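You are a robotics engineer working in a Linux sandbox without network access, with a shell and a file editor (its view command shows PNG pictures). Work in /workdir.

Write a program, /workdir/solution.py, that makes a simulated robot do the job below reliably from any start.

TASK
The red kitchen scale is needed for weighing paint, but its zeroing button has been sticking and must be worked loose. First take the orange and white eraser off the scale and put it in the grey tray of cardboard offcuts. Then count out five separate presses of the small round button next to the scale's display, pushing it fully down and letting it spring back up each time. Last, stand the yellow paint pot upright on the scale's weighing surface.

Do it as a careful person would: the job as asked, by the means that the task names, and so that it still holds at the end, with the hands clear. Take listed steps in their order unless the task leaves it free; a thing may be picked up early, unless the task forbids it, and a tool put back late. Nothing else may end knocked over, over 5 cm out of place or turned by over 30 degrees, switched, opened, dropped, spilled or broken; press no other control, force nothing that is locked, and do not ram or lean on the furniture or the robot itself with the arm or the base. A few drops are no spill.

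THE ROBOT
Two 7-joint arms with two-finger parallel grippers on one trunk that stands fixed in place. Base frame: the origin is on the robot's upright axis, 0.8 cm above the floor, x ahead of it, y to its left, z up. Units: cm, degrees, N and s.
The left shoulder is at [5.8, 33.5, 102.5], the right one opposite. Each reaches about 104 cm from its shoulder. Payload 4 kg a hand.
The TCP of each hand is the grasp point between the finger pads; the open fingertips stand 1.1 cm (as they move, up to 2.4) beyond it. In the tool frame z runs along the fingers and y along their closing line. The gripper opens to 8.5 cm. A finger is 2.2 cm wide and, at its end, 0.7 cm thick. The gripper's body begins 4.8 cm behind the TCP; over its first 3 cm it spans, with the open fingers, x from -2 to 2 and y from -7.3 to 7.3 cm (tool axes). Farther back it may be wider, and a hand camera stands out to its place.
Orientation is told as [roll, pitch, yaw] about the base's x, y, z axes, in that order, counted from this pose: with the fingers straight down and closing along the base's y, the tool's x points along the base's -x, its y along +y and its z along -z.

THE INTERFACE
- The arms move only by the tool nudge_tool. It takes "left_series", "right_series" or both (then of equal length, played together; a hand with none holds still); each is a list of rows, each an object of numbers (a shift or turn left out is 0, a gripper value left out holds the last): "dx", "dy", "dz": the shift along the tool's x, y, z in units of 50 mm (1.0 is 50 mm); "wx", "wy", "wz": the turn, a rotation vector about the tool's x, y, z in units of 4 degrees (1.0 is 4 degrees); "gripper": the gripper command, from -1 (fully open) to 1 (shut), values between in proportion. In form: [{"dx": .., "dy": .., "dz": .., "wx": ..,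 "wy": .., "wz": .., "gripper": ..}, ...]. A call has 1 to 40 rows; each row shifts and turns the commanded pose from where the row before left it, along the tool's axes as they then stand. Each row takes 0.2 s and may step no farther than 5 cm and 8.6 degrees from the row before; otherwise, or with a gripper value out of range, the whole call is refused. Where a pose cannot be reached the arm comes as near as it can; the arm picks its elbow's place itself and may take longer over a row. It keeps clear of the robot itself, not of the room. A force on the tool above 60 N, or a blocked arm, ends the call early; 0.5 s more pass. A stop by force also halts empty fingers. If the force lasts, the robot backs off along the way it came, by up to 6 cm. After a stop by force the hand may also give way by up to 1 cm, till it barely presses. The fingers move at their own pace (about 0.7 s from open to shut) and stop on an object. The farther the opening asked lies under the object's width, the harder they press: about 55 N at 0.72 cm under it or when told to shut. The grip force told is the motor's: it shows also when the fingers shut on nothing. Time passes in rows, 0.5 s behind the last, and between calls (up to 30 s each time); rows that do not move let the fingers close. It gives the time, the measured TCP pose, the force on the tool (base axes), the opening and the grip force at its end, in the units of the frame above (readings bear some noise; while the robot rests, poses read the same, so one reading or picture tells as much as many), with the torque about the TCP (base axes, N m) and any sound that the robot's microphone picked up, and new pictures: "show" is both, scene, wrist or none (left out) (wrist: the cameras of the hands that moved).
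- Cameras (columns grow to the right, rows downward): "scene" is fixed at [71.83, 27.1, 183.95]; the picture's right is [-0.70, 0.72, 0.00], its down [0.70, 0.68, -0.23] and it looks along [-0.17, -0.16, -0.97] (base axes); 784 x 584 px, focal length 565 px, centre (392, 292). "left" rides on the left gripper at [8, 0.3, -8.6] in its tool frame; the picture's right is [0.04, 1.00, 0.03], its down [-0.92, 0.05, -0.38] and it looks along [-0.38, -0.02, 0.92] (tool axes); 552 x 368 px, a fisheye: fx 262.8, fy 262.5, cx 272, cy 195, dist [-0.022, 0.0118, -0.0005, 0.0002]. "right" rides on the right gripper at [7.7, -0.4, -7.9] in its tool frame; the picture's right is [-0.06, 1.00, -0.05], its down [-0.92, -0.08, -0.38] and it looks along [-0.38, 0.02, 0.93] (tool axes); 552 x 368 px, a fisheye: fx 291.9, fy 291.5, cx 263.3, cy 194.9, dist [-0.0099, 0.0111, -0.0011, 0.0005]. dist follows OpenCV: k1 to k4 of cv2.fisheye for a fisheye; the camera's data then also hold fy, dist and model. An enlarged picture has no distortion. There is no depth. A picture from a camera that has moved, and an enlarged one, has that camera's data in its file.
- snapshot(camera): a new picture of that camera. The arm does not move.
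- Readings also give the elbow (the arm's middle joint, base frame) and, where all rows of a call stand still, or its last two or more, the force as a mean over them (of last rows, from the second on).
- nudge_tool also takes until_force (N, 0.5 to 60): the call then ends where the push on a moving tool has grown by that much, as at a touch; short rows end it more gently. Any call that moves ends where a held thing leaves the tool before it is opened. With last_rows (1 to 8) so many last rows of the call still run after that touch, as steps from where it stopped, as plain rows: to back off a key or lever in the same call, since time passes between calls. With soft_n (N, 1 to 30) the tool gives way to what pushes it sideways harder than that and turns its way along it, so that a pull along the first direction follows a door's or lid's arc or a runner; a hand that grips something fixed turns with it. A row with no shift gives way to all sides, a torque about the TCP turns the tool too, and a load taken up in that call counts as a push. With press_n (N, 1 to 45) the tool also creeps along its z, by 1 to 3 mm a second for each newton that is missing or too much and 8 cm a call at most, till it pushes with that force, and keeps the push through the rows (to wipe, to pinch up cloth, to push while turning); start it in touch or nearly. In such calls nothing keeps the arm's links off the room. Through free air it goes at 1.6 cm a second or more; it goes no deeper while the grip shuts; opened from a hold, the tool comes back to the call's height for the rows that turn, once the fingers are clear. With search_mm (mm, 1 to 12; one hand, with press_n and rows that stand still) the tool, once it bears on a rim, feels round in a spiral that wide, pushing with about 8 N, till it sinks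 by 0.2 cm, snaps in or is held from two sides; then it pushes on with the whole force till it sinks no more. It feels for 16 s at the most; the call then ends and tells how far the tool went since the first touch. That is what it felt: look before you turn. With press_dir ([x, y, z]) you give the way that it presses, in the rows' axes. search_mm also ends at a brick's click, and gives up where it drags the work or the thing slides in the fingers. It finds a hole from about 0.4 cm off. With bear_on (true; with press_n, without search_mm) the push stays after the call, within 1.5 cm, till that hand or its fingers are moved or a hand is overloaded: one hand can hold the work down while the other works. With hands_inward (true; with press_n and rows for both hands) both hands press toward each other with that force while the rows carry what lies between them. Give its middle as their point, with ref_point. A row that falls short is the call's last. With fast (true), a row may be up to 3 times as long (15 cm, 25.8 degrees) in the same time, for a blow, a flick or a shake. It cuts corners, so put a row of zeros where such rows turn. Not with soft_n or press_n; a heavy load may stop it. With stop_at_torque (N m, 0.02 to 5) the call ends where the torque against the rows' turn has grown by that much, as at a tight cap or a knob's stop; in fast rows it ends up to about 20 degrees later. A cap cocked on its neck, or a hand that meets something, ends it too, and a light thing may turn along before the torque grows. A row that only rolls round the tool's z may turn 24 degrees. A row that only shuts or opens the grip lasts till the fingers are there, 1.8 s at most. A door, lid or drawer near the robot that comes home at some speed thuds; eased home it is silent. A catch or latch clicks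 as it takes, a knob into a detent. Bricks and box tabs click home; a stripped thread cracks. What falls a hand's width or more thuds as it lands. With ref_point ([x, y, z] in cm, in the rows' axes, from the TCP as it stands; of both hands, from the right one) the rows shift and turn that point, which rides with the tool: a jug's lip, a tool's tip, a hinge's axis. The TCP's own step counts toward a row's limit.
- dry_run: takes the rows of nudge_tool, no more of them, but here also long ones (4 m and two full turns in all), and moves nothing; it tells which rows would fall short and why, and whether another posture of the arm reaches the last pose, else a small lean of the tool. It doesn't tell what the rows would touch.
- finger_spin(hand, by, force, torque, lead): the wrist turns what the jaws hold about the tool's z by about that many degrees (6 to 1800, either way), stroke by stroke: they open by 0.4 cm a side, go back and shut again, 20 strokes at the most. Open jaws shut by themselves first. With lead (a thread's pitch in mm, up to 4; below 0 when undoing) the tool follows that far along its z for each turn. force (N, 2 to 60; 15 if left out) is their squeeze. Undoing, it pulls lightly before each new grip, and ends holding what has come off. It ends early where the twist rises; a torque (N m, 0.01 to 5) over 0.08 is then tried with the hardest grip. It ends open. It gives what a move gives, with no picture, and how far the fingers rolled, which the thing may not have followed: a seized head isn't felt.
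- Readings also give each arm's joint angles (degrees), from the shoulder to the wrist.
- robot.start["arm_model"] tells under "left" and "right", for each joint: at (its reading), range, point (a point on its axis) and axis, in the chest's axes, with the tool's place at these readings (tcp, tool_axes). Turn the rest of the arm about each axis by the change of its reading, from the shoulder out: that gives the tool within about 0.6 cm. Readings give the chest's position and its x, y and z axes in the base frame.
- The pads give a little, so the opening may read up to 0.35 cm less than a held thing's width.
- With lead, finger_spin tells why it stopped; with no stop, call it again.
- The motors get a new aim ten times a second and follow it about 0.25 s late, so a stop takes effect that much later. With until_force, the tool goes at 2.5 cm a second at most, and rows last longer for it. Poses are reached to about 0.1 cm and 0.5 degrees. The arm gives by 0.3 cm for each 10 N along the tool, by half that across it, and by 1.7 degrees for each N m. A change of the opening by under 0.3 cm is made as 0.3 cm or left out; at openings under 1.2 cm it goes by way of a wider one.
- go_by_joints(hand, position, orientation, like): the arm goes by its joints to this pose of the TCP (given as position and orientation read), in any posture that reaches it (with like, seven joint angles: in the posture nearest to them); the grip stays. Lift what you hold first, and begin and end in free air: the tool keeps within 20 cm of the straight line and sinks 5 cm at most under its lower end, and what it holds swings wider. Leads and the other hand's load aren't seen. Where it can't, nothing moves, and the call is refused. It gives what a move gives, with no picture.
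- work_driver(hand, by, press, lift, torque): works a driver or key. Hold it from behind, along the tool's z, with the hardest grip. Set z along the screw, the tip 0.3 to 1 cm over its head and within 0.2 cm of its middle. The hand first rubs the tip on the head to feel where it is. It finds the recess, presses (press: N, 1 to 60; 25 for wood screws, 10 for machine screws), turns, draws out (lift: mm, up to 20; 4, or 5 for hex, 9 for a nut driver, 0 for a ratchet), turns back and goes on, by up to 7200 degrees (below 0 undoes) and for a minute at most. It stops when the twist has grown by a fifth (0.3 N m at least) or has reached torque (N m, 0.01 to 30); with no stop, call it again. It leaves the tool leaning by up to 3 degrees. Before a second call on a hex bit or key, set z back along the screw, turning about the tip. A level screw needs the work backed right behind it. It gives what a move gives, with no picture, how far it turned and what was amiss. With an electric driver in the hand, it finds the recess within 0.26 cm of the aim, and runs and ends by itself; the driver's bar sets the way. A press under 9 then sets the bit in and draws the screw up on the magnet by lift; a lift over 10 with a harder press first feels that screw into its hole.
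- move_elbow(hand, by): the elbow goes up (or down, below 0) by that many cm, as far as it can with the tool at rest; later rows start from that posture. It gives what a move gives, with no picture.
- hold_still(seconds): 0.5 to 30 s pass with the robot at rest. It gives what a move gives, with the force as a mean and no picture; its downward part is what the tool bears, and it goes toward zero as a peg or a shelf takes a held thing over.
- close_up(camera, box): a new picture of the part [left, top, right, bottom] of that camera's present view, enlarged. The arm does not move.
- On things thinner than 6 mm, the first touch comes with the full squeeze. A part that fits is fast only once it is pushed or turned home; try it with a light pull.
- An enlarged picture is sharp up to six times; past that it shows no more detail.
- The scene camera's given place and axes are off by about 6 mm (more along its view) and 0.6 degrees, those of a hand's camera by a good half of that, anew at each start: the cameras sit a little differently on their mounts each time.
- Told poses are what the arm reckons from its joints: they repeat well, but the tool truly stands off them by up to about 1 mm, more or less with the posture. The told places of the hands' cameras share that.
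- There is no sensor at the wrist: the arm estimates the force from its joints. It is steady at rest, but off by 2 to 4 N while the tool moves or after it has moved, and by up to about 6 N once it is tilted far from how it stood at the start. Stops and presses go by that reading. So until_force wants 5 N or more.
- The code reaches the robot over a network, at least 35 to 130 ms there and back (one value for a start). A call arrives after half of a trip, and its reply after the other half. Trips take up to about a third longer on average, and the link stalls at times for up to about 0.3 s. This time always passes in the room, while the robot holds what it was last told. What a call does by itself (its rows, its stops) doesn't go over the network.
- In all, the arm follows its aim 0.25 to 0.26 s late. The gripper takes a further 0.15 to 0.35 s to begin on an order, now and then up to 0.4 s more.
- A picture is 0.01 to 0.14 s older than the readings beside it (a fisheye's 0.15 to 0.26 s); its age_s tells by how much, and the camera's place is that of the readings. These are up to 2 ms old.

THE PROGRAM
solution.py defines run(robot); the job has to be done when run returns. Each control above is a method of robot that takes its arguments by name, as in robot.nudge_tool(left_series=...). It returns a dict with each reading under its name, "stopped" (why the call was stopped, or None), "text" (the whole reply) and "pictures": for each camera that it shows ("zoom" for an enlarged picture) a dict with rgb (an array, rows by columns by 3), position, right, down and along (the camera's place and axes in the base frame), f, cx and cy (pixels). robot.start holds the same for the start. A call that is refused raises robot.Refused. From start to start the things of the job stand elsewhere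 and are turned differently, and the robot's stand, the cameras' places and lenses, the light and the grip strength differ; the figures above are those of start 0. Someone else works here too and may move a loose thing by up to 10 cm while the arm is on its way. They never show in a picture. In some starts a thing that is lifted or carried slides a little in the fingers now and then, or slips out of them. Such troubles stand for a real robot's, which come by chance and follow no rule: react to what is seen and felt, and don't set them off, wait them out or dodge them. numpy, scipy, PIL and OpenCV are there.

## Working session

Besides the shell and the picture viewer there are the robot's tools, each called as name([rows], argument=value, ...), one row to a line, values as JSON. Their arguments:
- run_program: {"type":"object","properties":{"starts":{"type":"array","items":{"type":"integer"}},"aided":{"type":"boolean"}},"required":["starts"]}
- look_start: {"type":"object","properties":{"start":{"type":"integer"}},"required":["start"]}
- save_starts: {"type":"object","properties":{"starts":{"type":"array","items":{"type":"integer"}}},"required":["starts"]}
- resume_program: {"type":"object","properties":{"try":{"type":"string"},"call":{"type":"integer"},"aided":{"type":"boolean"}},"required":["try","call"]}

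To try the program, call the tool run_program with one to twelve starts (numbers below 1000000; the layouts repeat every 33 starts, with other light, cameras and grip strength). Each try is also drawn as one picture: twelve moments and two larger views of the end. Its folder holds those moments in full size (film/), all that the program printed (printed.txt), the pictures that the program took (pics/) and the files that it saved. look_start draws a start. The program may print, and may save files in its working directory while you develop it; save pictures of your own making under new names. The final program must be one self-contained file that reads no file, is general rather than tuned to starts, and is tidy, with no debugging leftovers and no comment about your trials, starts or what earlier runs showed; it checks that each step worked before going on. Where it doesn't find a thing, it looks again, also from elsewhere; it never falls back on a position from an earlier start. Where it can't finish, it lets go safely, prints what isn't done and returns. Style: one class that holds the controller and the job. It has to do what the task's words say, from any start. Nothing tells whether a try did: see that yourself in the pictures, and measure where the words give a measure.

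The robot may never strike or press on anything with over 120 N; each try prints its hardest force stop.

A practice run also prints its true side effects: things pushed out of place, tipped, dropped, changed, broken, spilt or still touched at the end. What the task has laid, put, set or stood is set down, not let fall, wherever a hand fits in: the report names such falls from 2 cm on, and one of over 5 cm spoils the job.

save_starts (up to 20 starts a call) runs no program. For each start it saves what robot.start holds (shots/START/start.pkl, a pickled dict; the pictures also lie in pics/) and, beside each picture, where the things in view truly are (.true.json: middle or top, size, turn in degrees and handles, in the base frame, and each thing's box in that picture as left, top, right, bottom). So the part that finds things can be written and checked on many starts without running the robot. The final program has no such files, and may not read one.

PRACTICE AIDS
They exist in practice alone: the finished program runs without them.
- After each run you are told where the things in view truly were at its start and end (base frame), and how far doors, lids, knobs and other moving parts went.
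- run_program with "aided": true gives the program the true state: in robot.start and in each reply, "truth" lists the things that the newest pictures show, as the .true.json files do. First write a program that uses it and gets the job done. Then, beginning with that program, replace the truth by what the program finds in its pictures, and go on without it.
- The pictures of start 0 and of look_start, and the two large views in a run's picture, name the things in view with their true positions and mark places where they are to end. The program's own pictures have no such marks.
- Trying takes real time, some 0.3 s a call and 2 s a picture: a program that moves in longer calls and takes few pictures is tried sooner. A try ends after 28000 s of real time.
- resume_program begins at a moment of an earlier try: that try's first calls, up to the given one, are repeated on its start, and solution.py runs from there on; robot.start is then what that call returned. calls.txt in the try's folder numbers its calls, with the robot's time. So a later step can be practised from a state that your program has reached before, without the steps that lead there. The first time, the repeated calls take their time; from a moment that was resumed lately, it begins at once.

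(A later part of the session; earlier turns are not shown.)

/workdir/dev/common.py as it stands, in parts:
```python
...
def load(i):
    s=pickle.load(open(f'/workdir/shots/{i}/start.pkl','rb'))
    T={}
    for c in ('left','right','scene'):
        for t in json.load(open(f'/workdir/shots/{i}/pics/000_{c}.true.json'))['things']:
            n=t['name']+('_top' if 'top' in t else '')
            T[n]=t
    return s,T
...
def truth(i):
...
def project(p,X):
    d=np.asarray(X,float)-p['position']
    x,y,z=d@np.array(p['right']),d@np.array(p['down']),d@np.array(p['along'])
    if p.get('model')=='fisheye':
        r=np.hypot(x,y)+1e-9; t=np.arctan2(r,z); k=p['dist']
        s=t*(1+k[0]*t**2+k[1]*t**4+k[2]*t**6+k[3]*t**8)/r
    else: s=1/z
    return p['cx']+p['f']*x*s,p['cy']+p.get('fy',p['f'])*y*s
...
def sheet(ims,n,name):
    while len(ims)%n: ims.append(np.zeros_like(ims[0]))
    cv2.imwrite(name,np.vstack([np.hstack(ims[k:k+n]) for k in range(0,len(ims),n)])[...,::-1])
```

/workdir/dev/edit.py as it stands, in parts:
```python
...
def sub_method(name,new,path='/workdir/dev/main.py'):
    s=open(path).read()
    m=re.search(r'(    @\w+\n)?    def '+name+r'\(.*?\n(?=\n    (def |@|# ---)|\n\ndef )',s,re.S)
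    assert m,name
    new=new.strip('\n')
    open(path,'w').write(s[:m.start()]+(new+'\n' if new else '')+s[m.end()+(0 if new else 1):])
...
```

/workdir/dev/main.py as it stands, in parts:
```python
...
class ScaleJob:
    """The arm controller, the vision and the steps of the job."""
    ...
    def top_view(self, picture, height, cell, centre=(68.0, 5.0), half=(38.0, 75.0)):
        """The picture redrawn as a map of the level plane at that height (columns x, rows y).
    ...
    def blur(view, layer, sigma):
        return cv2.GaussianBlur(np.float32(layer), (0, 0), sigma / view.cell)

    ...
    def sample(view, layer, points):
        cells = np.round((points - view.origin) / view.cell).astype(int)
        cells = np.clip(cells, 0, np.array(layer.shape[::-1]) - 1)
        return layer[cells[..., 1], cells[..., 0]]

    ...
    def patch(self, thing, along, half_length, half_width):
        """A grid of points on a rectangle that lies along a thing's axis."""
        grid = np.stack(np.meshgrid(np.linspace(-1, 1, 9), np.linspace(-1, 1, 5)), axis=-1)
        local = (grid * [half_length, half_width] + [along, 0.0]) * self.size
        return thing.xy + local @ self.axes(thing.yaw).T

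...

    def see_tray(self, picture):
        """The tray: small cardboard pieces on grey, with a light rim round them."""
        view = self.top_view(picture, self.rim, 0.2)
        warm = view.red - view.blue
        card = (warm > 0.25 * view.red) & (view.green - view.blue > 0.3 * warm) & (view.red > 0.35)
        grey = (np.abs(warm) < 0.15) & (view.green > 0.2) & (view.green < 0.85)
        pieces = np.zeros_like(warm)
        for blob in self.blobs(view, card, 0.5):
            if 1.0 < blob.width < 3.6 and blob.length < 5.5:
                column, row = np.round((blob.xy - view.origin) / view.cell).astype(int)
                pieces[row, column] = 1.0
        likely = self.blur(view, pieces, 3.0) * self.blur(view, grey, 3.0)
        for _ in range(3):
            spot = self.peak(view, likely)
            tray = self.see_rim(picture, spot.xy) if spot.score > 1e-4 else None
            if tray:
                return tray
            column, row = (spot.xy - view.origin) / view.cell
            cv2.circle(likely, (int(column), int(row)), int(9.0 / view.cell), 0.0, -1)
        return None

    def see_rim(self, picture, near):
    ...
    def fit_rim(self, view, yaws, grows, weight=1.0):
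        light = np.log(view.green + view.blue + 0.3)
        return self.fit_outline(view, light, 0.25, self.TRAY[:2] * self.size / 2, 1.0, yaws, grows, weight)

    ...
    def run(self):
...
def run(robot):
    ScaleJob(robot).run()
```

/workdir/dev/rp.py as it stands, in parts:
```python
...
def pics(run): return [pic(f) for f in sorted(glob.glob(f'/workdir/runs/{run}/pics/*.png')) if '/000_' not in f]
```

```bash
cd /workdir && sed -n 430,900p dev/main.py
```

```text
        """The whole edge from the tray's dark walls to the lighter things round them."""
        view = self.top_view(picture, self.rim, 0.16, near, (15.5, 15.5))
        rough = self.fit_rim(view, range(-90, 90, 3), (0.91, 0.94, 0.97, 1.0))
        tray = self.fit_rim(view, rough.yaw + np.arange(-3, 4), np.arange(0.88, 1.04, 0.015))
        return tray if tray.score > 0.57 else None

    def fit_rim(self, view, yaws, grows, weight=1.0):
        light = np.log(view.green + view.blue + 0.3)
        return self.fit_outline(view, light, 0.25, self.TRAY[:2] * self.size / 2, 1.0, yaws, grows, weight)

    def tray_in_place(self, picture):
        """Whether the parts of the rim that show past the fingers are where the tray was last seen."""
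        view = self.top_view(picture, self.rim, 0.16, self.tray.xy, (12.0, 12.0))
        middle = len(view.red) // 2
        close = cv2.circle(np.zeros_like(view.red), (middle, middle), int(1.4 / view.cell), 1.0, -1)
        fit = self.fit_rim(view, self.tray.yaw + np.array([-2, 0, 2]), np.arange(0.84, 1.15, 0.03), close)
        return fit.score > 0.3

    def see_pot(self, picture, near=None):
        """The upright pot, on the scale or off it, known by its round yellow lid."""
        window = (0.2,) if near is None else (0.08, near[:2], (15.0, 15.0))
        radius = self.LID_RADIUS * self.size
        found = []
        for foot in (self.top, self.table):
            view = self.top_view(picture, foot + self.POT[2] * self.size, *window)
            yellow = np.clip(np.minimum(2 * view.green - view.red, view.red) - view.blue, 0.0, None)
            filled = np.clip(self.blur(view, yellow, 0.4 * radius) / 0.18, 0.0, 1.0)
            pot = self.fit_outline(view, -yellow, 0.08, (radius, radius), radius, weight=filled)
            pot.foot = foot
            if pot.score > 0.4 and (self.outside(self.scale, self.SCALE, pot.xy) < 0) == (foot == self.top):
                found.append(pot)
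        return max(found, key=lambda p: p.score, default=None)

    def survey(self):
        """Triangulate the scale's place, height and size, then find the other things."""
        for hand in self.HANDS:
            self.unwind(hand)
        pictures = [self.picture(camera) for camera in ("scene", *self.HANDS)]
        sightings = [(p["position"], seen) for p in pictures if (seen := self.see_scale(p))]
        more = self.viewpoints(sightings[0][1].xy if sightings else None)
        while not self.triangulate(sightings):
            picture = next(more, None)
            if picture is None:
                raise RuntimeError("the scale is not to be seen")
            if seen := self.see_scale(picture):
                sightings = sightings[-2:] + [(picture["position"], seen)]
        roughly = self.see_tray(pictures[0]) or self.find("tray", self.see_tray)
        self.tray = self.find("tray", self.see_tray, roughly.xy)
        self.pot = self.see_pot(pictures[0]) or self.find("paint pot", self.see_pot)
        return self.see_eraser(pictures[0]) or self.find("eraser", self.see_eraser, self.scale.xy)

    def triangulate(self, sightings):
        """Solve for the scale's middle, height and length, if the sightings agree on them."""
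        if len(sightings) < 3 or max(seen.score for _, seen in sightings) < 0.45:
            return False
        equations, values, self.spans = [], [], []
        for eye, seen in sightings:
            above = eye[2] - self.top
            length = (seen.length + seen.width) * self.SCALE[0] / self.SCALE[:2].sum()
            slopes = np.array([*(seen.xy - eye[:2]), length]) / above
            weight = min(1.0, 45.0 / above)
            equations.append(weight * np.column_stack([np.eye(3), slopes]))
            values.append(weight * np.array([*seen.xy, length]))
            self.spans.append((eye[2], length / above))
        equations, values = np.vstack(equations), np.concatenate(values)
        solution = np.linalg.lstsq(equations, values, rcond=None)[0]
        if np.abs(equations @ solution - values).max() > 1.5:
            return False
        clearest = max((seen for _, seen in sightings), key=lambda s: s.score)
        self.scale = SimpleNamespace(xy=solution[:2], yaw=clearest.yaw)
        self.correct_height(solution[3])
        return True

    def correct_height(self, by):
        """Move the scale's top, and take the size that its sightings give at that height."""
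        self.top += by
        length = np.mean([span * (eye - self.top) for eye, span in self.spans])
        self.size = (length - 0.3) / self.SCALE[0]

    # ------------------------------------------------------------------ grasp planning

    def hand_points(self, position, attitude, opening):
        """Rings of points round the hand, from the fingertips up to the gripper's body."""
        tip, half = self.finger_length(opening), opening / 2
        levels = [(1.1, half + 0.7, tip), (1.1, half + 1.4, tip - 1.2), (1.2, half + 1.6, tip - 2.4),
                  (1.4, half + 1.8, tip - 3.6), (2.0, half + 3.0, tip - 4.8), (2.0, 7.3, -4.8)]
        points = [[(sx * x, sy * y, z) for sx in (-1, 0, 1) for sy in (-1, -0.6, 0.6, 1)] for x, y, z in levels]
        return position + np.array(points) @ attitude.T

    def clearance(self, points, foot):
        """The least gap from points to the tray's walls, the button and, from the table, the scale."""
        wall = np.abs(self.outside(self.tray, self.TRAY, points) + 0.5) - 0.5
        button = np.linalg.norm(points[:, :2] - self.on_scale(self.BUTTON_OFFSET)[:2], axis=1) - 1.2
        obstacles = [(wall, self.rim), (button, self.top + 1.0)]
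        if foot < self.top - 1.0:
            obstacles.append((self.outside(self.scale, self.SCALE, points), self.top))
        return min(np.maximum(gap, points[:, 2] - height).min() for gap, height in obstacles)

    def rate(self, hand, position, heading, lean, opening, foot, load=None):
        """A hand pose with its cost, which grows with tight gaps, long reach and a twisted wrist."""
        attitude = self.attitude(heading, lean)
        twist = abs((heading - self.bearing(hand, position) + 180.0) % 360.0 - 180.0)
        spare = min(self.spare_reach(hand, position + up * self.UP, attitude) for up in (0.0, 8.0))
        cost = np.inf
        if spare > 0 and twist < 115.0:
            points = self.hand_points(position, attitude, opening).reshape(-1, 3)
            gap = self.clearance(points if load is None else np.vstack([points, load]), foot)
            cost = 12.0 * max(0.0, 1.5 - gap) ** 2 + max(0.0, 3.0 - spare) + 0.02 * twist
        return SimpleNamespace(hand=hand, position=position, attitude=attitude, opening=opening, cost=cost)

    def pinch_point(self, xy, foot, heading, lean, width):
        """The TCP's place that has the finger ends round xy and just clear of the surface."""
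        attitude = self.attitude(heading, lean)
        pad = attitude @ [-1.1 * np.sin(np.radians(lean)), 0.0, self.finger_length(width) - 0.4]
        return np.array([*(xy - pad[:2]), foot + 0.15 + self.tip_drop(attitude, width)])

    def plan_eraser_drop(self, grip, xy, foot):
        """The best pose for laying the eraser down at xy with this grip."""
        options = []
        for turn in range(-90, 91, 6):
            heading = self.bearing(grip.hand, xy) + turn
            lying = SimpleNamespace(xy=xy, yaw=heading + grip.turn)
            outline = self.patch(lying, 0.0, *self.ERASER[:2] / 2).reshape(-1, 2)
            load = np.column_stack([outline, np.full(len(outline), foot)])
            position = self.pinch_point(xy, foot, heading, grip.lean, grip.width)
            options.append(self.rate(grip.hand, position, heading, grip.lean, grip.width + 0.9, foot, load))
        return min(options, key=lambda o: o.cost)

    def plan_eraser_pick(self, eraser, grip):
        """The better of the two opposite headings for taking the eraser with this grip."""
        options = []
        for heading in eraser.yaw + grip.turn + np.array([0.0, 180.0]):
            position = self.pinch_point(eraser.xy, eraser.foot, heading, grip.lean, grip.width)
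            opening = min(self.OPEN, grip.width + 2.4)
            options.append(self.rate(grip.hand, position, heading, grip.lean, opening, eraser.foot))
        return min(options, key=lambda o: o.cost)

    def choose_eraser_grip(self, eraser):
        """Hand, lean and faces (sides, or ends if need be) that suit both the scale and the tray."""
        options = []
        for hand, turn, lean in product(self.HANDS, (0, 90), range(0, 41, 5)):
            width = self.ERASER[0 if turn else 1] * self.size
            grip = SimpleNamespace(hand=hand, turn=turn, lean=lean, width=width, release=1.0)
            pick = self.plan_eraser_pick(eraser, grip)
            if np.isfinite(pick.cost):
                drop = self.plan_eraser_drop(grip, self.tray.xy, self.offcuts)
                grip.cost = pick.cost + min(drop.cost, self.AWKWARD + 20.0) + 0.008 * lean ** 2 + (8.0 if turn else 0.0)
                options.append(grip)
        if not options:
            raise RuntimeError("the eraser is out of reach")
        return min(options, key=lambda g: g.cost)

    def plan_pot_pose(self, place, grip):
        """The best pose with the fingers round the body of a pot that stands at this place."""
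        position = np.array([*place.xy, place.foot + grip.height])
        headings = self.bearing(grip.hand, place.xy) + np.arange(-90, 91, 10)
        options = [self.rate(grip.hand, position, heading, grip.lean, self.OPEN, place.foot) for heading in headings]
        return min(options, key=lambda o: o.cost)

    def choose_pot_grip(self, pot):
        options = []
        for hand, lean in product(self.HANDS, range(0, 46, 5)):
            grip = SimpleNamespace(hand=hand, lean=lean, width=self.POT[0] * self.size, release=3.5,
                                   height=self.POT[2] * self.size - 3.1)
            grip.cost = sum(self.plan_pot_pose(at, grip).cost for at in (pot, self.pan)) + 0.005 * (lean - 10) ** 2
            options.append(grip)
        grip = min(options, key=lambda g: g.cost)
        if not np.isfinite(grip.cost):
            raise RuntimeError("the paint pot is out of reach")
        return grip

    # ------------------------------------------------------------------ taking and setting down

    def holds(self, grip):
        return self.opening(grip.hand) > 0.4 * grip.width and self.state[grip.hand + "_finger_force"] > 8.0

    def line_up(self, thing, grip, see, plan, hovers):
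        """Come down over a thing in stages, each once a fresh picture shows it under the fingers.

        Gives the thing as last seen and the pose to take it in, which is None if that failed.
        A try that is not wary goes by the look from above where the close pictures show nothing.
        """
        stage = 0
        for _ in range(8):
            pick = plan(thing, grip)
            if not np.isfinite(pick.cost):
                break
            if stage == len(hovers):
                return thing, pick
            self.make_room(pick.hand)
            if abs(self.opening(pick.hand) - pick.opening) > 0.3:
                self.set_opening(pick.hand, pick.opening)
            if not self.travel(pick.hand, pick.position + hovers[stage] * self.UP, pick.attitude):
                break
            seen = see(self.picture(pick.hand), thing.xy)
            if not seen and grip.wary:
                break
            seen = seen or thing
            moved, thing = np.linalg.norm(seen.xy - thing.xy), seen
            if moved > 2.0:
                stage = 0
            elif moved < 0.6 or stage == 0:
                stage += 1
        return thing, None

    def has_moved(self, thing, see, hand):
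        """A last look before the fingers shut."""
        seen = see(self.picture(hand), thing.xy)
        return bool(seen) and np.linalg.norm(seen.xy - thing.xy) > 1.6

    def let_go(self, grip):
        """Open the fingers a little, draw the hand straight up and open it fully."""
        if self.opening(grip.hand) > 0.4:
            self.set_opening(grip.hand, self.opening(grip.hand) + grip.release)
        self.grip = None
        self.rise(grip.hand, self.table + 14.0, speed=10.0, still=0)
        if self.opening(grip.hand) < self.OPEN - 0.3:
            self.set_opening(grip.hand, self.OPEN)

    def put_down_here(self, grip):
        """Lower what the hand may still hold until it bears on something."""
        if self.holds(grip):
            self.lower_to_touch(grip.hand, self.table + grip.height, 0.5)

    # ------------------------------------------------------------------ step 1: the eraser

    def take_eraser(self, eraser, grip):
        """Feel for the surface on both sides of the eraser and pinch it just above that."""
        hand = grip.hand
        eraser, pick = self.line_up(eraser, grip, self.see_eraser, self.plan_eraser_pick, (7.0, 4.5))
        if not pick or not self.travel(hand, pick.position + 4.2 * self.UP, pick.attitude):
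            return False
        open_drop = self.tip_drop(pick.attitude, pick.opening)
        early = self.lower_to_touch(hand, eraser.foot + open_drop, 4.0)
        if early is None:
            return False
        tips = self.hand_points(*self.pose(hand), pick.opening)[0]
        if self.outside(self.scale, self.SCALE, tips).min() < -1.0:
            self.touches.append(eraser.foot + early)
            self.correct_height(min(self.touches) - self.top)
        grip.height = self.tip_drop(pick.attitude, grip.width) + 0.15
        self.shift(hand, (grip.height - open_drop) * self.UP)
        if self.has_moved(eraser, self.see_eraser, hand):
            return False
        self.grip = grip
        self.set_opening(hand, 0.0)
        return self.holds(grip)

    def carry_eraser(self, grip, drop, foot):
        """Bring the eraser over a pose on the surface at foot, just above the rim. False if that failed."""
        goal = drop.position + (self.rim - foot + 1.0) * self.UP
        self.rise(grip.hand, goal[2], speed=8.0)
        if self.holds(grip):
            self.move(grip.hand, goal, drop.attitude, speed=14.0)
        return self.holds(grip) and np.linalg.norm(goal - self.pose(grip.hand)[0]) < 0.8

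    def deliver_eraser(self, grip):
        """Lower the eraser to just over the offcuts, so as not to press on them.

        Where the tray has moved or is out of this hand's reach, it goes back onto the scale for a new try.
        """
        drop = self.plan_eraser_drop(grip, self.tray.xy, self.offcuts)
        if drop.cost < self.AWKWARD and self.carry_eraser(grip, drop, self.offcuts):
            if not grip.wary or self.tray_in_place(self.picture(grip.hand)):
                early = self.lower_to_touch(grip.hand, drop.position[2] + 0.25, 0.0)
                if early is None or early < 1.2:
                    return
        if self.holds(grip):
            toward = self.tray.xy - self.scale.xy
            spot = self.scale.xy + 4.0 * toward / np.linalg.norm(toward)
            self.carry_eraser(grip, self.plan_eraser_drop(grip, spot, self.top), self.top)
            self.put_down_here(grip)

    def clear_scale(self):
        eraser = self.survey()
        for attempt in range(self.TRIES):
            grip = self.choose_eraser_grip(eraser)
            grip.wary = attempt < self.WARY_TRIES
            if self.take_eraser(eraser, grip):
                self.deliver_eraser(grip)
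            self.let_go(grip)
            eraser = self.find("eraser", self.see_eraser, self.pose(grip.hand)[0], grip.hand)
            self.scale = self.see_scale_and_button(self.last_picture) or self.scale
            self.tray = self.find("tray", self.see_tray, self.tray.xy)
            if self.outside(self.tray, self.TRAY, eraser.xy) < -1.5:
                return
        raise RuntimeError("the eraser could not be brought into the tray")

    # ------------------------------------------------------------------ step 2: the button

    def aim_at_button(self, hand):
        """Bring the shut fingers over the button. Gives the TCP's place at which they touch it."""
        for _ in range(3):
            self.scale = self.find("scale", self.see_scale_and_button, self.scale.xy, hand)
            self.make_room(hand)
            self.set_opening(hand, 0.0)
            button = self.on_scale(self.BUTTON_OFFSET, self.BUTTON_HEIGHT)
            for _ in range(4):
                for lean in range(0, 41, 5):
                    attitude = self.attitude(self.bearing(hand, button), lean)
                    touch = button - attitude @ [-1.0 if lean else 0.0, 0.0, self.finger_length(0.0)]
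                    if self.spare_reach(hand, touch + 5.0 * self.UP, attitude) > 0:
                        break
                if not self.travel(hand, touch + 4.5 * self.UP, attitude):
                    break
                seen = self.best_button(self.picture(hand), button, self.size)
                if seen.score < 0.45:
                    break
                error = np.array([*(seen.xy - button[:2]), 0.0])
                if np.linalg.norm(error) < 0.5:
                    return touch + error
                button += error
        raise RuntimeError("the fingers could not be brought over the button")

    def press(self, hand, touch, stroke):
        """Push until the button has clicked and sinks no more under a growing force, then lift clear.

        Begins with the given stroke. Gives the stroke that reached the end stop, or None without a click.
        """
        self.move(hand, touch + 0.8 * self.UP, speed=6.0, still=3)
        free, clicks = self.force(hand), self.clicks
        step, pushed, clicked = stroke, np.zeros(3), []
        for _ in range(30):
            stopped = self.shift(hand, step, speed=2.5, still=3)["stopped"]
            pushed = pushed + step
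            load, height = self.force(hand) - free, self.pose(hand)[0][2]
            if self.clicks > clicks:
                clicked.append(SimpleNamespace(load=load[2], height=height, pushed=pushed))
            lighter = [s for s in clicked if s.load <= load[2] - max(5.0, 0.22 * load[2])]
            if lighter:
                stroke = lighter[-1].pushed
                if lighter[-1].height - height < 0.025:
                    break
            if stopped or load[2] > self.HARDEST_PRESS or height < touch[2] - 1.0:
                break
            step = np.array([*np.clip(0.02 * load[:2], -0.1, 0.1), -0.22])
        self.shift(hand, -pushed, speed=4.0, still=3)
        if self.pose(hand)[0][2] < touch[2] + 0.4:
            self.move(hand, touch + 1.0 * self.UP, still=3)
        return stroke if clicked else None

    def work_button(self):
        hand = self.nearest_hand(self.on_scale(self.BUTTON_OFFSET))
        for _ in range(3):
            touch, stroke = self.aim_at_button(hand), -1.0 * self.UP
            while self.presses < self.PRESSES and (stroke := self.press(hand, touch, stroke)) is not None:
                self.presses += 1
            self.rise(hand, self.table + 14.0, still=0)
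            self.set_opening(hand, self.OPEN)
            if self.presses == self.PRESSES:
                return
        raise RuntimeError(f"the button clicked only {self.presses} times")

    # ------------------------------------------------------------------ step 3: the pot

    def take_pot(self, grip):
        hand = grip.hand
        self.pot, pick = self.line_up(self.pot, grip, self.see_pot, self.plan_pot_pose, (9.0, 5.5))
        if not pick or self.move(hand, pick.position, speed=2.5, until_force=8.0)["stopped"]:
            return False
        if self.has_moved(self.pot, self.see_pot, hand):
            return False
        self.grip = grip
        self.set_opening(hand, grip.width - 0.8)
        grip.on_body = self.opening(hand)
        return self.holds(grip) and abs(grip.on_body - grip.width) < 0.6

    def holds_pot_body(self, grip):
        """False also where the pot has slid down so far that the fingers have its narrower lid."""
        return self.holds(grip) and self.opening(grip.hand) > grip.on_body - 0.2

    def carry_pot(self, grip, drop):
        """Bring the pot over the drop pose in short strides, feeling for a slip or a touch.

        After either it ends where the pot can stand clear of the scale's edge, and gives False.
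        """
        hand, goal = grip.hand, drop.position + 2.0 * self.UP
        self.rise(hand, goal[2], speed=8.0)
        safe = self.pose(hand)[0]
        strides = int(np.linalg.norm(goal - safe) / 3.0) + 1
        sound = self.holds_pot_body(grip)
        while sound and strides:
            position, attitude = self.pose(hand)
            turn = Rotation.from_rotvec(Rotation.from_matrix(attitude.T @ drop.attitude).as_rotvec() / strides)
            reply = self.shift(hand, (goal - position) / strides, attitude @ turn.as_matrix(),
                               speed=2.5, still=0, until_force=7.0)
            sound, strides = not reply["stopped"] and self.holds_pot_body(grip), strides - 1
            if abs(self.outside(self.scale, self.SCALE, self.pose(hand)[0])) > grip.width / 2 + 0.8:
                safe = self.pose(hand)[0]
        sound = sound and np.linalg.norm(goal - self.pose(hand)[0]) < 1.5
        if not sound and self.holds(grip):
            self.move(hand, safe, speed=2.5, until_force=7.0)
        return sound

    def deliver_pot(self, grip):
        other = self.HANDS[1 - self.HANDS.index(grip.hand)]
        for _ in range(3):
            drop = self.plan_pot_pose(self.pan, grip)
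            if not self.carry_pot(grip, drop):
                break
            seen = self.see_scale_and_button(self.picture(other)) or self.see_scale_and_button(self.picture("scene"))
            if not seen or np.linalg.norm(seen.xy - self.scale.xy) < 2.5:
                self.lower_to_touch(grip.hand, drop.position[2], 1.0)
                return
            self.scale = seen
        self.put_down_here(grip)

    def stand_pot(self):
        self.pot = self.find("paint pot", self.see_pot, self.pot.xy)
        for attempt in range(self.TRIES):
            grip = self.choose_pot_grip(self.pot)
            grip.wary = attempt < self.WARY_TRIES
            if self.take_pot(grip):
                self.deliver_pot(grip)
            self.let_go(grip)
            self.pot = self.find("paint pot", self.see_pot, self.pose(grip.hand)[0], grip.hand)
            self.scale = self.see_scale_and_button(self.last_picture) or self.scale
            if np.linalg.norm(self.pot.xy - self.pan.xy) < 3.5:
                return
        raise RuntimeError("the paint pot could not be stood on the scale")

    # ------------------------------------------------------------------ the job

    def withdraw(self):
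        """Set down whatever is still held and draw both hands back."""
        if self.grip:
            self.put_down_here(self.grip)
            self.let_go(self.grip)
        self.park(*self.HANDS)

    def run(self):
        steps = [("put the eraser in the tray", self.clear_scale),
                 ("press the button five times", self.work_button),
                 ("stand the paint pot on the scale", self.stand_pot)]
        try:
            while steps:
                steps[0][1]()
                print("Done:", steps.pop(0)[0])
        except (RuntimeError, self.robot.Refused) as trouble:
            print(f"Stopped: {trouble}. Not done:", "; ".join(name for name, _ in steps))
        self.withdraw()


def run(robot):
    ScaleJob(robot).run()
```

```bash
cd /workdir && cat dev/common.py dev/rp.py dev/tail.py dev/edit.py dev/pics.py dev/summ.py dev/log.sh && ls runs | tr '\n' ' '
```

```text
import json,pickle,numpy as np,cv2
def load(i):
    s=pickle.load(open(f'/workdir/shots/{i}/start.pkl','rb'))
    T={}
    for c in ('left','right','scene'):
        for t in json.load(open(f'/workdir/shots/{i}/pics/000_{c}.true.json'))['things']:
            n=t['name']+('_top' if 'top' in t else '')
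            T[n]=t
    return s,T
import glob,os
def truth(i):
    T={}
    for d in glob.glob('/workdir/shots/*'):
        k=int(os.path.basename(d))
        if k%33==i%33:
            for f in glob.glob(d+'/pics/*.true.json'):
                for t in json.load(open(f))['things']:
                    T[t['name']+('_top' if 'top' in t else '')]=t
    if 'kitchen scale' not in T:
        p=T['kitchen scale pan_top']; k=p['size'][0]/15.3; a=np.radians(p['yaw']+90)
        T['kitchen scale']=dict(centre=[p['top'][0]-1.83*k*np.cos(a),p['top'][1]-1.83*k*np.sin(a),p['top'][2]-.95],size=[17.8*k,23*k,1.9*k],yaw=p['yaw'],foot_top_z=[p['top'][2]-1.9*k,p['top'][2]])
    if 'offcut tray' not in T:
        p=T['offcut tray_top']; k=p['size'][0]/13.8
        T['offcut tray']=dict(centre=p['top'],size=[15.7*k,11.5*k,4.2*k],yaw=p['yaw'],foot_top_z=[p['top'][2]-.4,p['top'][2]+3.8*k])
    return T
def project(p,X):
    d=np.asarray(X,float)-p['position']
    x,y,z=d@np.array(p['right']),d@np.array(p['down']),d@np.array(p['along'])
    if p.get('model')=='fisheye':
        r=np.hypot(x,y)+1e-9; t=np.arctan2(r,z); k=p['dist']
        s=t*(1+k[0]*t**2+k[1]*t**4+k[2]*t**6+k[3]*t**8)/r
    else: s=1/z
    return p['cx']+p['f']*x*s,p['cy']+p.get('fy',p['f'])*y*s
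def rect(p,c,yaw,hw,hh,res):
    a=np.radians(yaw); u=np.array([np.cos(a),np.sin(a),0]); v=np.array([np.sin(a),-np.cos(a),0])
    gx,gy=np.meshgrid(np.arange(-hw,hw,res),np.arange(-hh,hh,res))
    U,V=project(p,np.array(c)+gx[...,None]*u+gy[...,None]*v)
    return cv2.remap(p['rgb'],U.astype('f4'),V.astype('f4'),cv2.INTER_LINEAR)
def sheet(ims,n,name):
    while len(ims)%n: ims.append(np.zeros_like(ims[0]))
    cv2.imwrite(name,np.vstack([np.hstack(ims[k:k+n]) for k in range(0,len(ims),n)])[...,::-1])
import json,glob,cv2,numpy as np
def pic(f):
    p=json.load(open(f[:-4]+'.json')); p['rgb']=cv2.imread(f)[...,::-1].copy(); p['position']=np.array(p['position']); p['name']=f.split('/')[-1][:-4]; return p
def pics(run): return [pic(f) for f in sorted(glob.glob(f'/workdir/runs/{run}/pics/*.png')) if '/000_' not in f]


# ---- development logging
import traceback
def _f(x):
    if isinstance(x,SimpleNamespace): return '{'+' '.join(f'{k}={_f(v)}' for k,v in vars(x).items() if k!='attitude')+'}'
    if isinstance(x,np.ndarray): return str(np.round(x.astype(float),2).tolist())
    if isinstance(x,(float,np.floating)): return f'{x:.2f}'
    return str(x)
def run(robot):
    L=open('log.txt','w',buffering=1)
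    class P:
        start=robot.start; Refused=robot.Refused; n=0
        def __getattr__(s,name):
            def f(**a):
                r=getattr(robot,name)(**a); P.n+=1
                if name=='nudge_tool':
                    h='left' if 'left_series' in a else 'right'
                    x=[l[:200] for l in r['text'].split('\n') if not l.startswith(('left_','right_','chest','time','left joints','right joints'))]
                    tr=[t['now'] for t in r.get('truth',[]) if 'tare' in t['name']]
                    print(P.n,r['time'],h[0],len(a[h+'_series']),r[h+'_position'],np.round(r[h+'_orientation']).astype(int).tolist(),'F',r[h+'_wrist_force'],'o',r[h+'_opening'],r[h+'_finger_force'],'j',np.round(r[h+'_joint angles']).astype(int).tolist(),*tr,*x,file=L)
                else: print(P.n,name,a if name=='snapshot' else r[a['hand']+'_joint angles'],file=L)
                return r
            return f
    def wrap(n):
        g=getattr(ScaleJob,n)
        def f(s,*a,**k):
            r=g(s,*a,**k); print('   >',n,_f(r),*((_f(s.top),_f(s.size*23),_f(s.scale)) if n=='triangulate' else ()),file=L); return r
        setattr(ScaleJob,n,f)
    for n in ('see_scale','see_eraser','see_rim','see_pot','triangulate','choose_eraser_grip','choose_pot_grip','lower_to_touch','tray_in_place','has_moved','aim_at_button'):
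        if hasattr(ScaleJob,n): wrap(n)
    ScaleJob(P()).run()
import re
def sub_method(name,new,path='/workdir/dev/main.py'):
    s=open(path).read()
    m=re.search(r'(    @\w+\n)?    def '+name+r'\(.*?\n(?=\n    (def |@|# ---)|\n\ndef )',s,re.S)
    assert m,name
    new=new.strip('\n')
    open(path,'w').write(s[:m.start()]+(new+'\n' if new else '')+s[m.end()+(0 if new else 1):])
def rep(a,b,path='/workdir/dev/main.py'):
    s=open(path).read(); assert s.count(a)==1,(a,s.count(a)); open(path,'w').write(s.replace(a,b))
import sys,glob,cv2,numpy as np
ims=[]
for a in sys.argv[1:]:
    d,idx=a.split(':'); fs=[f for f in sorted(glob.glob(f'runs/{d}/pics/*.png')) if '/000_' not in f]
    for i in idx.split(','):
        im=cv2.resize(cv2.imread(fs[int(i)]),(414,276),interpolation=cv2.INTER_AREA); cv2.putText(im,d[9:]+' '+fs[int(i)].split('/')[-1][:-4],(5,15),0,.5,(255,0,0),1); ims.append(im)
while len(ims)%4: ims.append(ims[0]*0)
cv2.imwrite('dev/w.png',np.vstack([np.hstack(ims[k:k+4]) for k in range(0,len(ims),4)]))
import sys,re,glob
for d in sorted(sum((glob.glob(f'runs/{a}*') for a in sys.argv[1:]),[])):
    L=open(d+'/log.txt').read().split('\n')
    sc=lambda n:' '.join((m.group(1)[1:] if (m:=re.search(r'score=([\d.]+)',l)) else '-') for l in L if '> '+n+' ' in l)
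    F=[float(m.group(1)) for l in L if (m:=re.search(r'F \[.*?, .*?, (.*?)\]',l))]
    odd=[l.split(' ')[0]+':'+l.split(']')[-1][:90] for l in L if ' F [' in l and l.split(']')[-1].strip() and 'as was asked' not in l and l.split(']')[-1].strip()!='heard: click']
    print(d[5:],'clicks',sum('click' in l for l in L),'Fmax',max(F),'touch',[l.split()[-1] for l in L if 'lower_to' in l],'S',sc('see_scale'),'E',sc('see_eraser'),'R',sc('see_rim'),'P',sc('see_pot'),*odd)
# usage: log.sh run from to
sed 's/, /,/g; s/stopped in row/STOP/; s/the force on the tool changed by as much as was asked.*/force/' runs/$1/log.txt | awk -v a=$2 -v b=$3 '{if ($1+0>0) n=$1} n>=a && n<=b' | grep -v snapshot | cut -c1-200
003_start0 004_start0 005_start0 005_start20 006_start1 006_start12 006_start15 006_start17 006_start32 006_start5 007_start5 008_start2 008_start3 008_start4 008_start5 008_start6 008_start7 008_start8 008_start9 009_start2 010_start13 010_start21 010_start3 010_start30 010_start5 010_start9 011_start10 011_start11 011_start14 011_start16 011_start18 011_start19 011_start22 011_start23 012_start11 
```

```bash
cd /workdir && cat dev/vis.py && ls runs/011_start18 runs/011_start18/pics | head -70 && head -c 2500 runs/011_start18/log.txt
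```

```text
import sys,time; sys.path.insert(0,'dev')
from common import *
from main import *
ids=[int(a) for a in sys.argv[1:]] or sorted(int(os.path.basename(d)) for d in glob.glob('shots/*'))
def ang(a,m): return (a+m/2)%m-m/2
for i in ids:
    s,_=load(i);T=truth(i); j=ScaleJob(SimpleNamespace(start=s)); S=T['kitchen scale']
    t0=time.time()
    sg=[(p['position'],x) for p in s['pictures'].values() if (x:=j.see_scale(p))]
    ok=j.triangulate(sg)
    o=f"{i} n{len(sg)} {ok} dz {j.top-S['foot_top_z'][1]:.2f} k {j.size-S['size'][1]/23:.3f}"
    j.top=S['foot_top_z'][1]; j.size=S['size'][1]/23; j.scale=SimpleNamespace(xy=np.array(S['centre'][:2]),yaw=S['yaw']+90)
    p=s['pictures']['scene']; sc=j.see_scale(p); off=sc.xy-j.scale.xy if sc else 0
    if sc: o+=f" S{off.round(1)} {ang(sc.yaw-j.scale.yaw,360):.0f} {sc.score:.2f}"
    for n,f in (('eraser',j.see_eraser),('offcut tray',j.see_tray),('yellow paint pot',j.see_pot)):
        x=f(p); o+=' | '+(f"{np.linalg.norm(x.xy-off-T[n]['centre'][:2]):.1f} {ang(x.yaw-T[n]['yaw'],180) if 'pot' not in n else 0:.0f} {x.score:.2f}" if x else 'NONE')
        if n=='eraser' and x: o+=f" {x.length/j.size:.1f}x{x.width/j.size:.1f}"
    print(o,f'{time.time()-t0:.1f}s')
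runs/011_start18:
calls.txt
film
film.png
log.txt
pics
printed.txt
solution.py

runs/011_start18/pics:
000_left.json
000_left.png
000_right.json
000_right.png
000_scene.json
000_scene.png
007_scene.json
007_scene.png
008_left.json
008_left.png
009_right.json
009_right.png
010_scene.json
010_scene.png
013_right.json
013_right.png
015_right.json
015_right.png
018_right.json
018_right.png
021_right.json
021_right.png
024_right.json
024_right.png
027_right.json
027_right.png
030_scene.json
030_scene.png
033_right.json
033_right.png
035_right.json
035_right.png
039_right.json
039_right.png
043_left.json
043_left.png
046_left.json
046_left.png
051_left.json
051_left.png
053_left.json
053_left.png
059_left.json
059_left.png
065_left.json
065_left.png
073_left.json
073_left.png
076_left.json
076_left.png
079_left.json
079_left.png
083_right.json
083_right.png
087_right.json
087_right.png
125_right.json
125_right.png
127_right.json
127_right.png
1 go_by_joints [-85.0, 29.2, -70.7, 101.8, -24.7, 53.4, 85.7]
2 5.6 l 2 [51.02, 36.99, 109.26] [0, 50, 128] F [-1.8, -0.7, 0.3] o 8.51 0.1 j [-85, 30, -71, 102, -25, 53, 86]
3 go_by_joints [-85.2, 29.7, -71.4, 101.8, -23.9, 53.1, 84.8]
4 11.2 r 2 [51.0, -36.95, 109.31] [0, 50, -128] F [-0.5, 0.3, -1.7] o 8.51 0.0 j [-85, 30, -71, 102, -24, 53, 85]
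5 snapshot {'camera': 'scene'}
6 snapshot {'camera': 'left'}
7 snapshot {'camera': 'right'}
   > see_scale {xy=[58.29, 0.69] yaw=-3.12 length=20.68 width=15.93 fill=0.96 score=0.81}
   > see_scale {xy=[57.57, 2.33] yaw=-3.01 length=19.22 width=15.02 fill=0.96 score=0.75}
   > see_scale {xy=[58.37, -4.01] yaw=-3.01 length=19.57 width=15.35 fill=0.54 score=0.79}
   > triangulate True 75.42 21.05 {xy=[58.71, -0.87] yaw=-3.12}
   > see_rim None
   > see_rim None
   > see_rim None
8 snapshot {'camera': 'scene'}
   > see_rim None
   > see_rim None
   > see_rim None
9 23.3 r 13 [63.0, -44.62, 103.4] [0, 12, 169] F [1.1, -0.2, -2.3] o 8.51 0.2 j [-22, 31, -18, 70, 11, 68, -7]
10 snapshot {'camera': 'right'}
   > see_rim None
11 26.9 r 8 [62.85, -25.33, 103.47] [0, 12, -172] F [0.5, -0.1, -0.5] o 8.51 0.1 j [-6, 30, -23, 71, 13, 69, -8]
12 snapshot {'camera': 'right'}
   > see_rim None
   > see_rim None
   > see_rim None
13 33.3 r 8 [63.14, -5.87, 103.29] [0, 12, -154] F [0.5, -0.5, -1.7] o 8.51 0.2 j [14, 40, -26, 56, 19, 75, -10]
14 snapshot {'camera': 'right'}
   > see_rim None
   > see_rim {xy=[82.98, -36.9] yaw=36 score=0.60}
15 39.1 r 12 [78.51, -36.65, 95.1] [0, 17, 178] F [-0.4, -0.2, -1.4] o 8.51 0.1 j [-10, 52, -19, 47, 17, 66, -7]
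16 snapshot {'camera': 'right'}
   > see_rim None
   > see_rim None
   > see_rim None
17 44.6 r 5 [76.08, -29.96, 98.41] [0, 12, -177] F [-0.4, -1.4, -0.3] o 8.51 0.0 j [-4, 52, -19, 41, 16, 77, -6]
18 snapshot {'camera': 'right'}
   > see_rim None
   > see_rim None
   > see_rim None
19 50.7 r 7 [76.06, -43.58, 98.47] [0, 12, 172] F [-0.1, 0.1, -0.6] o 8.51 0.1 j [-14, 53, -17, 38, 14, 79, -4]
20 snapshot {'camera': 'right'}
   > see_rim None
   > see_rim None
   > see_rim None
21 57.9 r 12 [50.97, -36.88, 109.29] [0, 50, -128] F [-0.7, 0.6, -1.3] o 8.51 0.0 j [-88, 35, -80, 102, -14, 50, 76]
22 snapshot {'camera': 'scene'}
   > see_rim None
   > see_rim None
   > see_rim None
23 65.2 r 13 [62.99, -44.56, 103.3] [0, 12, 169] F [-0.9, 0.3, -2.1] o 8.51 0.0 j [-26, 32, -27, 70, 16, 70, -10]
24 snapshot {'camera': 'right'}
   > see_rim None
   > see_rim None
25 70.1 r 8 [62.98, -25.31, 1
```

```bash
cd /workdir && cat > dev/tr1.py <<'E'
import sys,time; sys.path.insert(0,'dev')
from common import *
from rp import *
from main import *
def job(i):
    s,_=load(i);T=truth1(i); j=ScaleJob(SimpleNamespace(start=s)); S=T['kitchen scale']
    j.top=S['foot_top_z'][1]; j.size=S['size'][1]/23; j.scale=SimpleNamespace(xy=np.array(S['centre'][:2]),yaw=S['yaw']+90)
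    return j,T
def truth1(i):
    T=truth(i); T.update(load(i)[1]); return T
if __name__=='__main__':
    j,T=job(18); print(T['offcut tray'])
    P=pics('011_start18')
    ims=[]
    for k in (0,1,2,6):
        p=P[k]; print(p['name'])
        ims.append(cv2.resize(p['rgb'],(552,368)))
    sheet(ims,2,'dev/w.png')
E
python3 dev/tr1.py
```

```text
{'name': 'offcut tray', 'centre': [55.9, 42.0, 75.6], 'size': [14.5, 10.6, 3.9], 'yaw': 21.0, 'tilt': 0, 'foot_top_z': [73.6, 77.5], 'box': [283, 447, 374, 531]}
007_scene
008_left
009_right
018_right
```

View /workdir/dev/w.png

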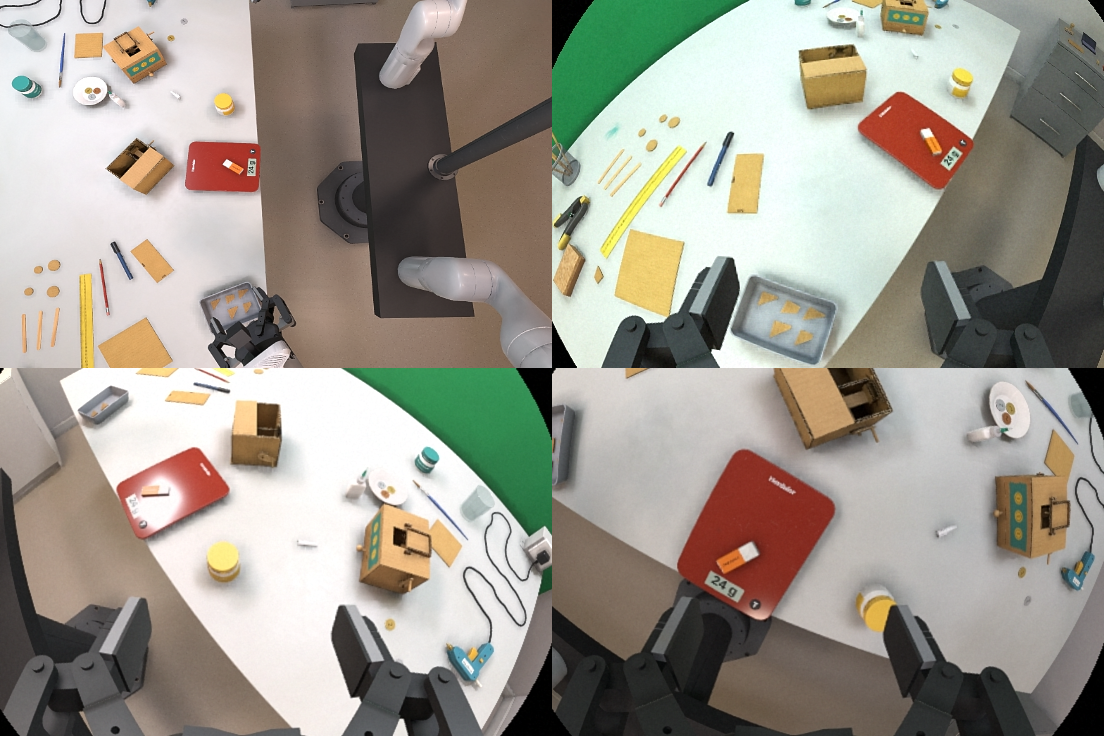

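```bash
cd /workdir && cp dev/main.py dev/main_v11.py && cat > /tmp/e.py <<'E'
import sys; sys.path.insert(0,'/workdir/dev')
from edit import *
sub_method('see_tray','''
    def see_tray(self, picture):
        """The tray: a whole edge from dark walls to lighter things, round grey and some cardboard."""
        view = self.top_view(picture, self.rim, 0.4)
        grey, card = (self.blur(view, layer, 2.5) for layer in self.tray_colours(view))
        likely = np.clip(grey / 0.45, 0.0, 1.0) * np.clip(card / 0.04, 0.0, 1.0)
        rough = self.fit_rim(view, range(-90, 90, 5), (0.92, 0.96, 1.0), likely)
        view = self.top_view(picture, self.rim, 0.16, rough.xy, (13.0, 13.0))
        tray = self.fit_rim(view, rough.yaw + np.arange(-5, 6), np.arange(0.88, 1.04, 0.015))
        inside = self.patch(tray, 0.0, *(self.TRAY[:2] / 2 - 1.5))
        tray.grey, tray.card = (self.sample(view, self.blur(view, layer, 0.6), inside).mean() for layer in self.tray_colours(view))
        tray.rough = rough.score
        return tray

    @staticmethod
    def tray_colours(view):
        warm = view.red - view.blue
        grey = (np.abs(warm) < 0.15) & (view.green > 0.2) & (view.green < 0.85)
        card = (warm > 0.25 * view.red) & (view.green - view.blue > 0.3 * warm) & (view.red > 0.35)
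        return grey, card
''')
sub_method('see_rim','')
E
python3 /tmp/e.py && cat > dev/tr2.py <<'E'
import sys,time,json; sys.path.insert(0,'dev')
from tr1 import *
cv2.setNumThreads(1)
from multiprocessing import Pool
def one(run):
    i=int(run.split('start')[1]); j,T=job(i); t=T['offcut tray']; out=[]
    tr=SimpleNamespace(xy=np.array(t['centre'][:2]),yaw=t['yaw'])
    for p in pics(run):
        pts=j.patch(tr,0,*j.TRAY[:2]/2).reshape(-1,2); X=np.column_stack([pts,np.full(len(pts),j.rim)])
        U,V=project(p,X); h,w=p['rgb'].shape[:2]
        inpic=float(((U>0)&(U<w)&(V>0)&(V<h)).mean())
        d=np.array([*tr.xy,j.rim])-p['position']; tilt=np.degrees(np.arctan2(np.hypot(*d[:2]),-d[2]))
        t0=time.time(); x=j.see_tray(p)
        out.append(dict(run=run,name=p['name'],inpic=inpic,tilt=float(tilt),dist=float(np.linalg.norm(d)),err=float(np.linalg.norm(x.xy-tr.xy)),dy=float((x.yaw-tr.yaw+90)%180-90),score=x.score,grey=float(x.grey),card=float(x.card),rough=x.rough,t=time.time()-t0,xy=x.xy.tolist()))
    return out
if __name__=='__main__':
    runs=[r for r in sorted(os.listdir('runs')) if r[:3] in sys.argv[1:]]
    R=sum(Pool(2).map(one,runs,1),[]); json.dump(R,open('dev/tr.json','w'))
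E
time python3 dev/tr2.py 010 011 008 && python3 - <<'E'
import json,numpy as np
R=json.load(open('/workdir/dev/tr.json')); print(len(R),np.mean([r['t'] for r in R]))
f=lambda r:f"{r['run']} {r['name']} in {r['inpic']:.2f} tilt {r['tilt']:.0f} d {r['dist']:.0f} err {r['err']:.1f} {r['dy']:.0f} s {r['score']:.2f} g {r['grey']:.2f} c {r['card']:.2f} r {r['rough']:.2f}"
print('false');[print(f(r)) for r in sorted([r for r in R if r['err']>3],key=lambda r:-r['score'])[:15]]
T=[r for r in R if r['err']<=3 and r['score']>.55]
for k in ('score','grey','card','err'): print(k,np.percentile([r[k] for r in T],[0,2,10,50,90,98,100]).round(2))
print('missed');[print(f(r)) for r in R if r['inpic']==1 and r['tilt']<30 and r['dist']>22 and (r['err']>3 or r['score']<.57)]
E
```

```text
484 0.9909943662399103
false
011_start18 039_right in 0.31 tilt 52 d 59 err 83.7 15 s 0.61 g 0.28 c 0.63 r 0.46
011_start18 018_right in 0.27 tilt 53 d 59 err 83.4 15 s 0.60 g 0.33 c 0.59 r 0.44
010_start21 191_right in 1.00 tilt 67 d 107 err 98.2 -13 s 0.57 g 0.31 c 0.67 r 0.50
010_start5 009_right in 1.00 tilt 62 d 89 err 87.0 30 s 0.57 g 0.54 c 0.43 r 0.52
010_start21 009_right in 1.00 tilt 67 d 107 err 98.3 -13 s 0.57 g 0.29 c 0.68 r 0.47
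010_start5 044_left in 0.00 tilt 75 d 37 err 39.8 43 s 0.57 g 0.06 c 0.05 r 0.13
010_start9 178_right in 1.00 tilt 58 d 81 err 74.4 -41 s 0.56 g 0.32 c 0.67 r 0.48
010_start9 009_right in 1.00 tilt 58 d 81 err 74.4 -41 s 0.55 g 0.30 c 0.66 r 0.48
011_start18 151_right in 0.11 tilt 56 d 50 err 84.5 -75 s 0.53 g 0.25 c 0.59 r 0.30
008_start5 008_right in 1.00 tilt 61 d 85 err 86.9 31 s 0.53 g 0.47 c 0.55 r 0.50
008_start6 010_left in 0.84 tilt 58 d 52 err 5.3 0 s 0.52 g 0.90 c 0.08 r 0.44
008_start3 006_scene in 1.00 tilt 31 d 111 err 3.2 -90 s 0.52 g 0.85 c 0.14 r 0.46
008_start7 008_right in 0.00 tilt 65 d 95 err 91.6 48 s 0.52 g 0.36 c 0.68 r 0.47
011_start16 095_right in 0.00 tilt 74 d 63 err 36.5 -58 s 0.51 g 0.02 c 0.00 r 0.29
010_start3 007_scene in 1.00 tilt 31 d 111 err 3.2 -90 s 0.51 g 0.85 c 0.14 r 0.45
score [0.55 0.57 0.58 0.69 0.74 0.76 0.79]
grey [0.59 0.64 0.71 0.81 0.86 0.88 0.93]
card [0.06 0.1  0.12 0.15 0.17 0.2  0.23]
err [0.06 0.14 0.17 0.38 0.8  1.39 2.54]
missed
011_start10 008_left in 1.00 tilt 27 d 45 err 2.2 -11 s 0.29 g 0.74 c 0.03 r 0.26
011_start14 007_scene in 1.00 tilt 14 d 101 err 4.1 -90 s 0.47 g 0.55 c 0.14 r 0.23
011_start14 008_left in 1.00 tilt 19 d 43 err 0.5 0 s 0.55 g 0.64 c 0.13 r 0.34
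011_start18 007_scene in 1.00 tilt 11 d 102 err 10.5 14 s 0.42 g 0.65 c 0.00 r 0.44
011_start18 010_scene in 1.00 tilt 11 d 102 err 10.5 14 s 0.43 g 0.65 c 0.00 r 0.40
011_start18 030_scene in 1.00 tilt 11 d 102 err 10.5 14 s 0.43 g 0.66 c 0.00 r 0.43
real	4m2.073s
user	8m0.463s
sys	0m0.455s
```

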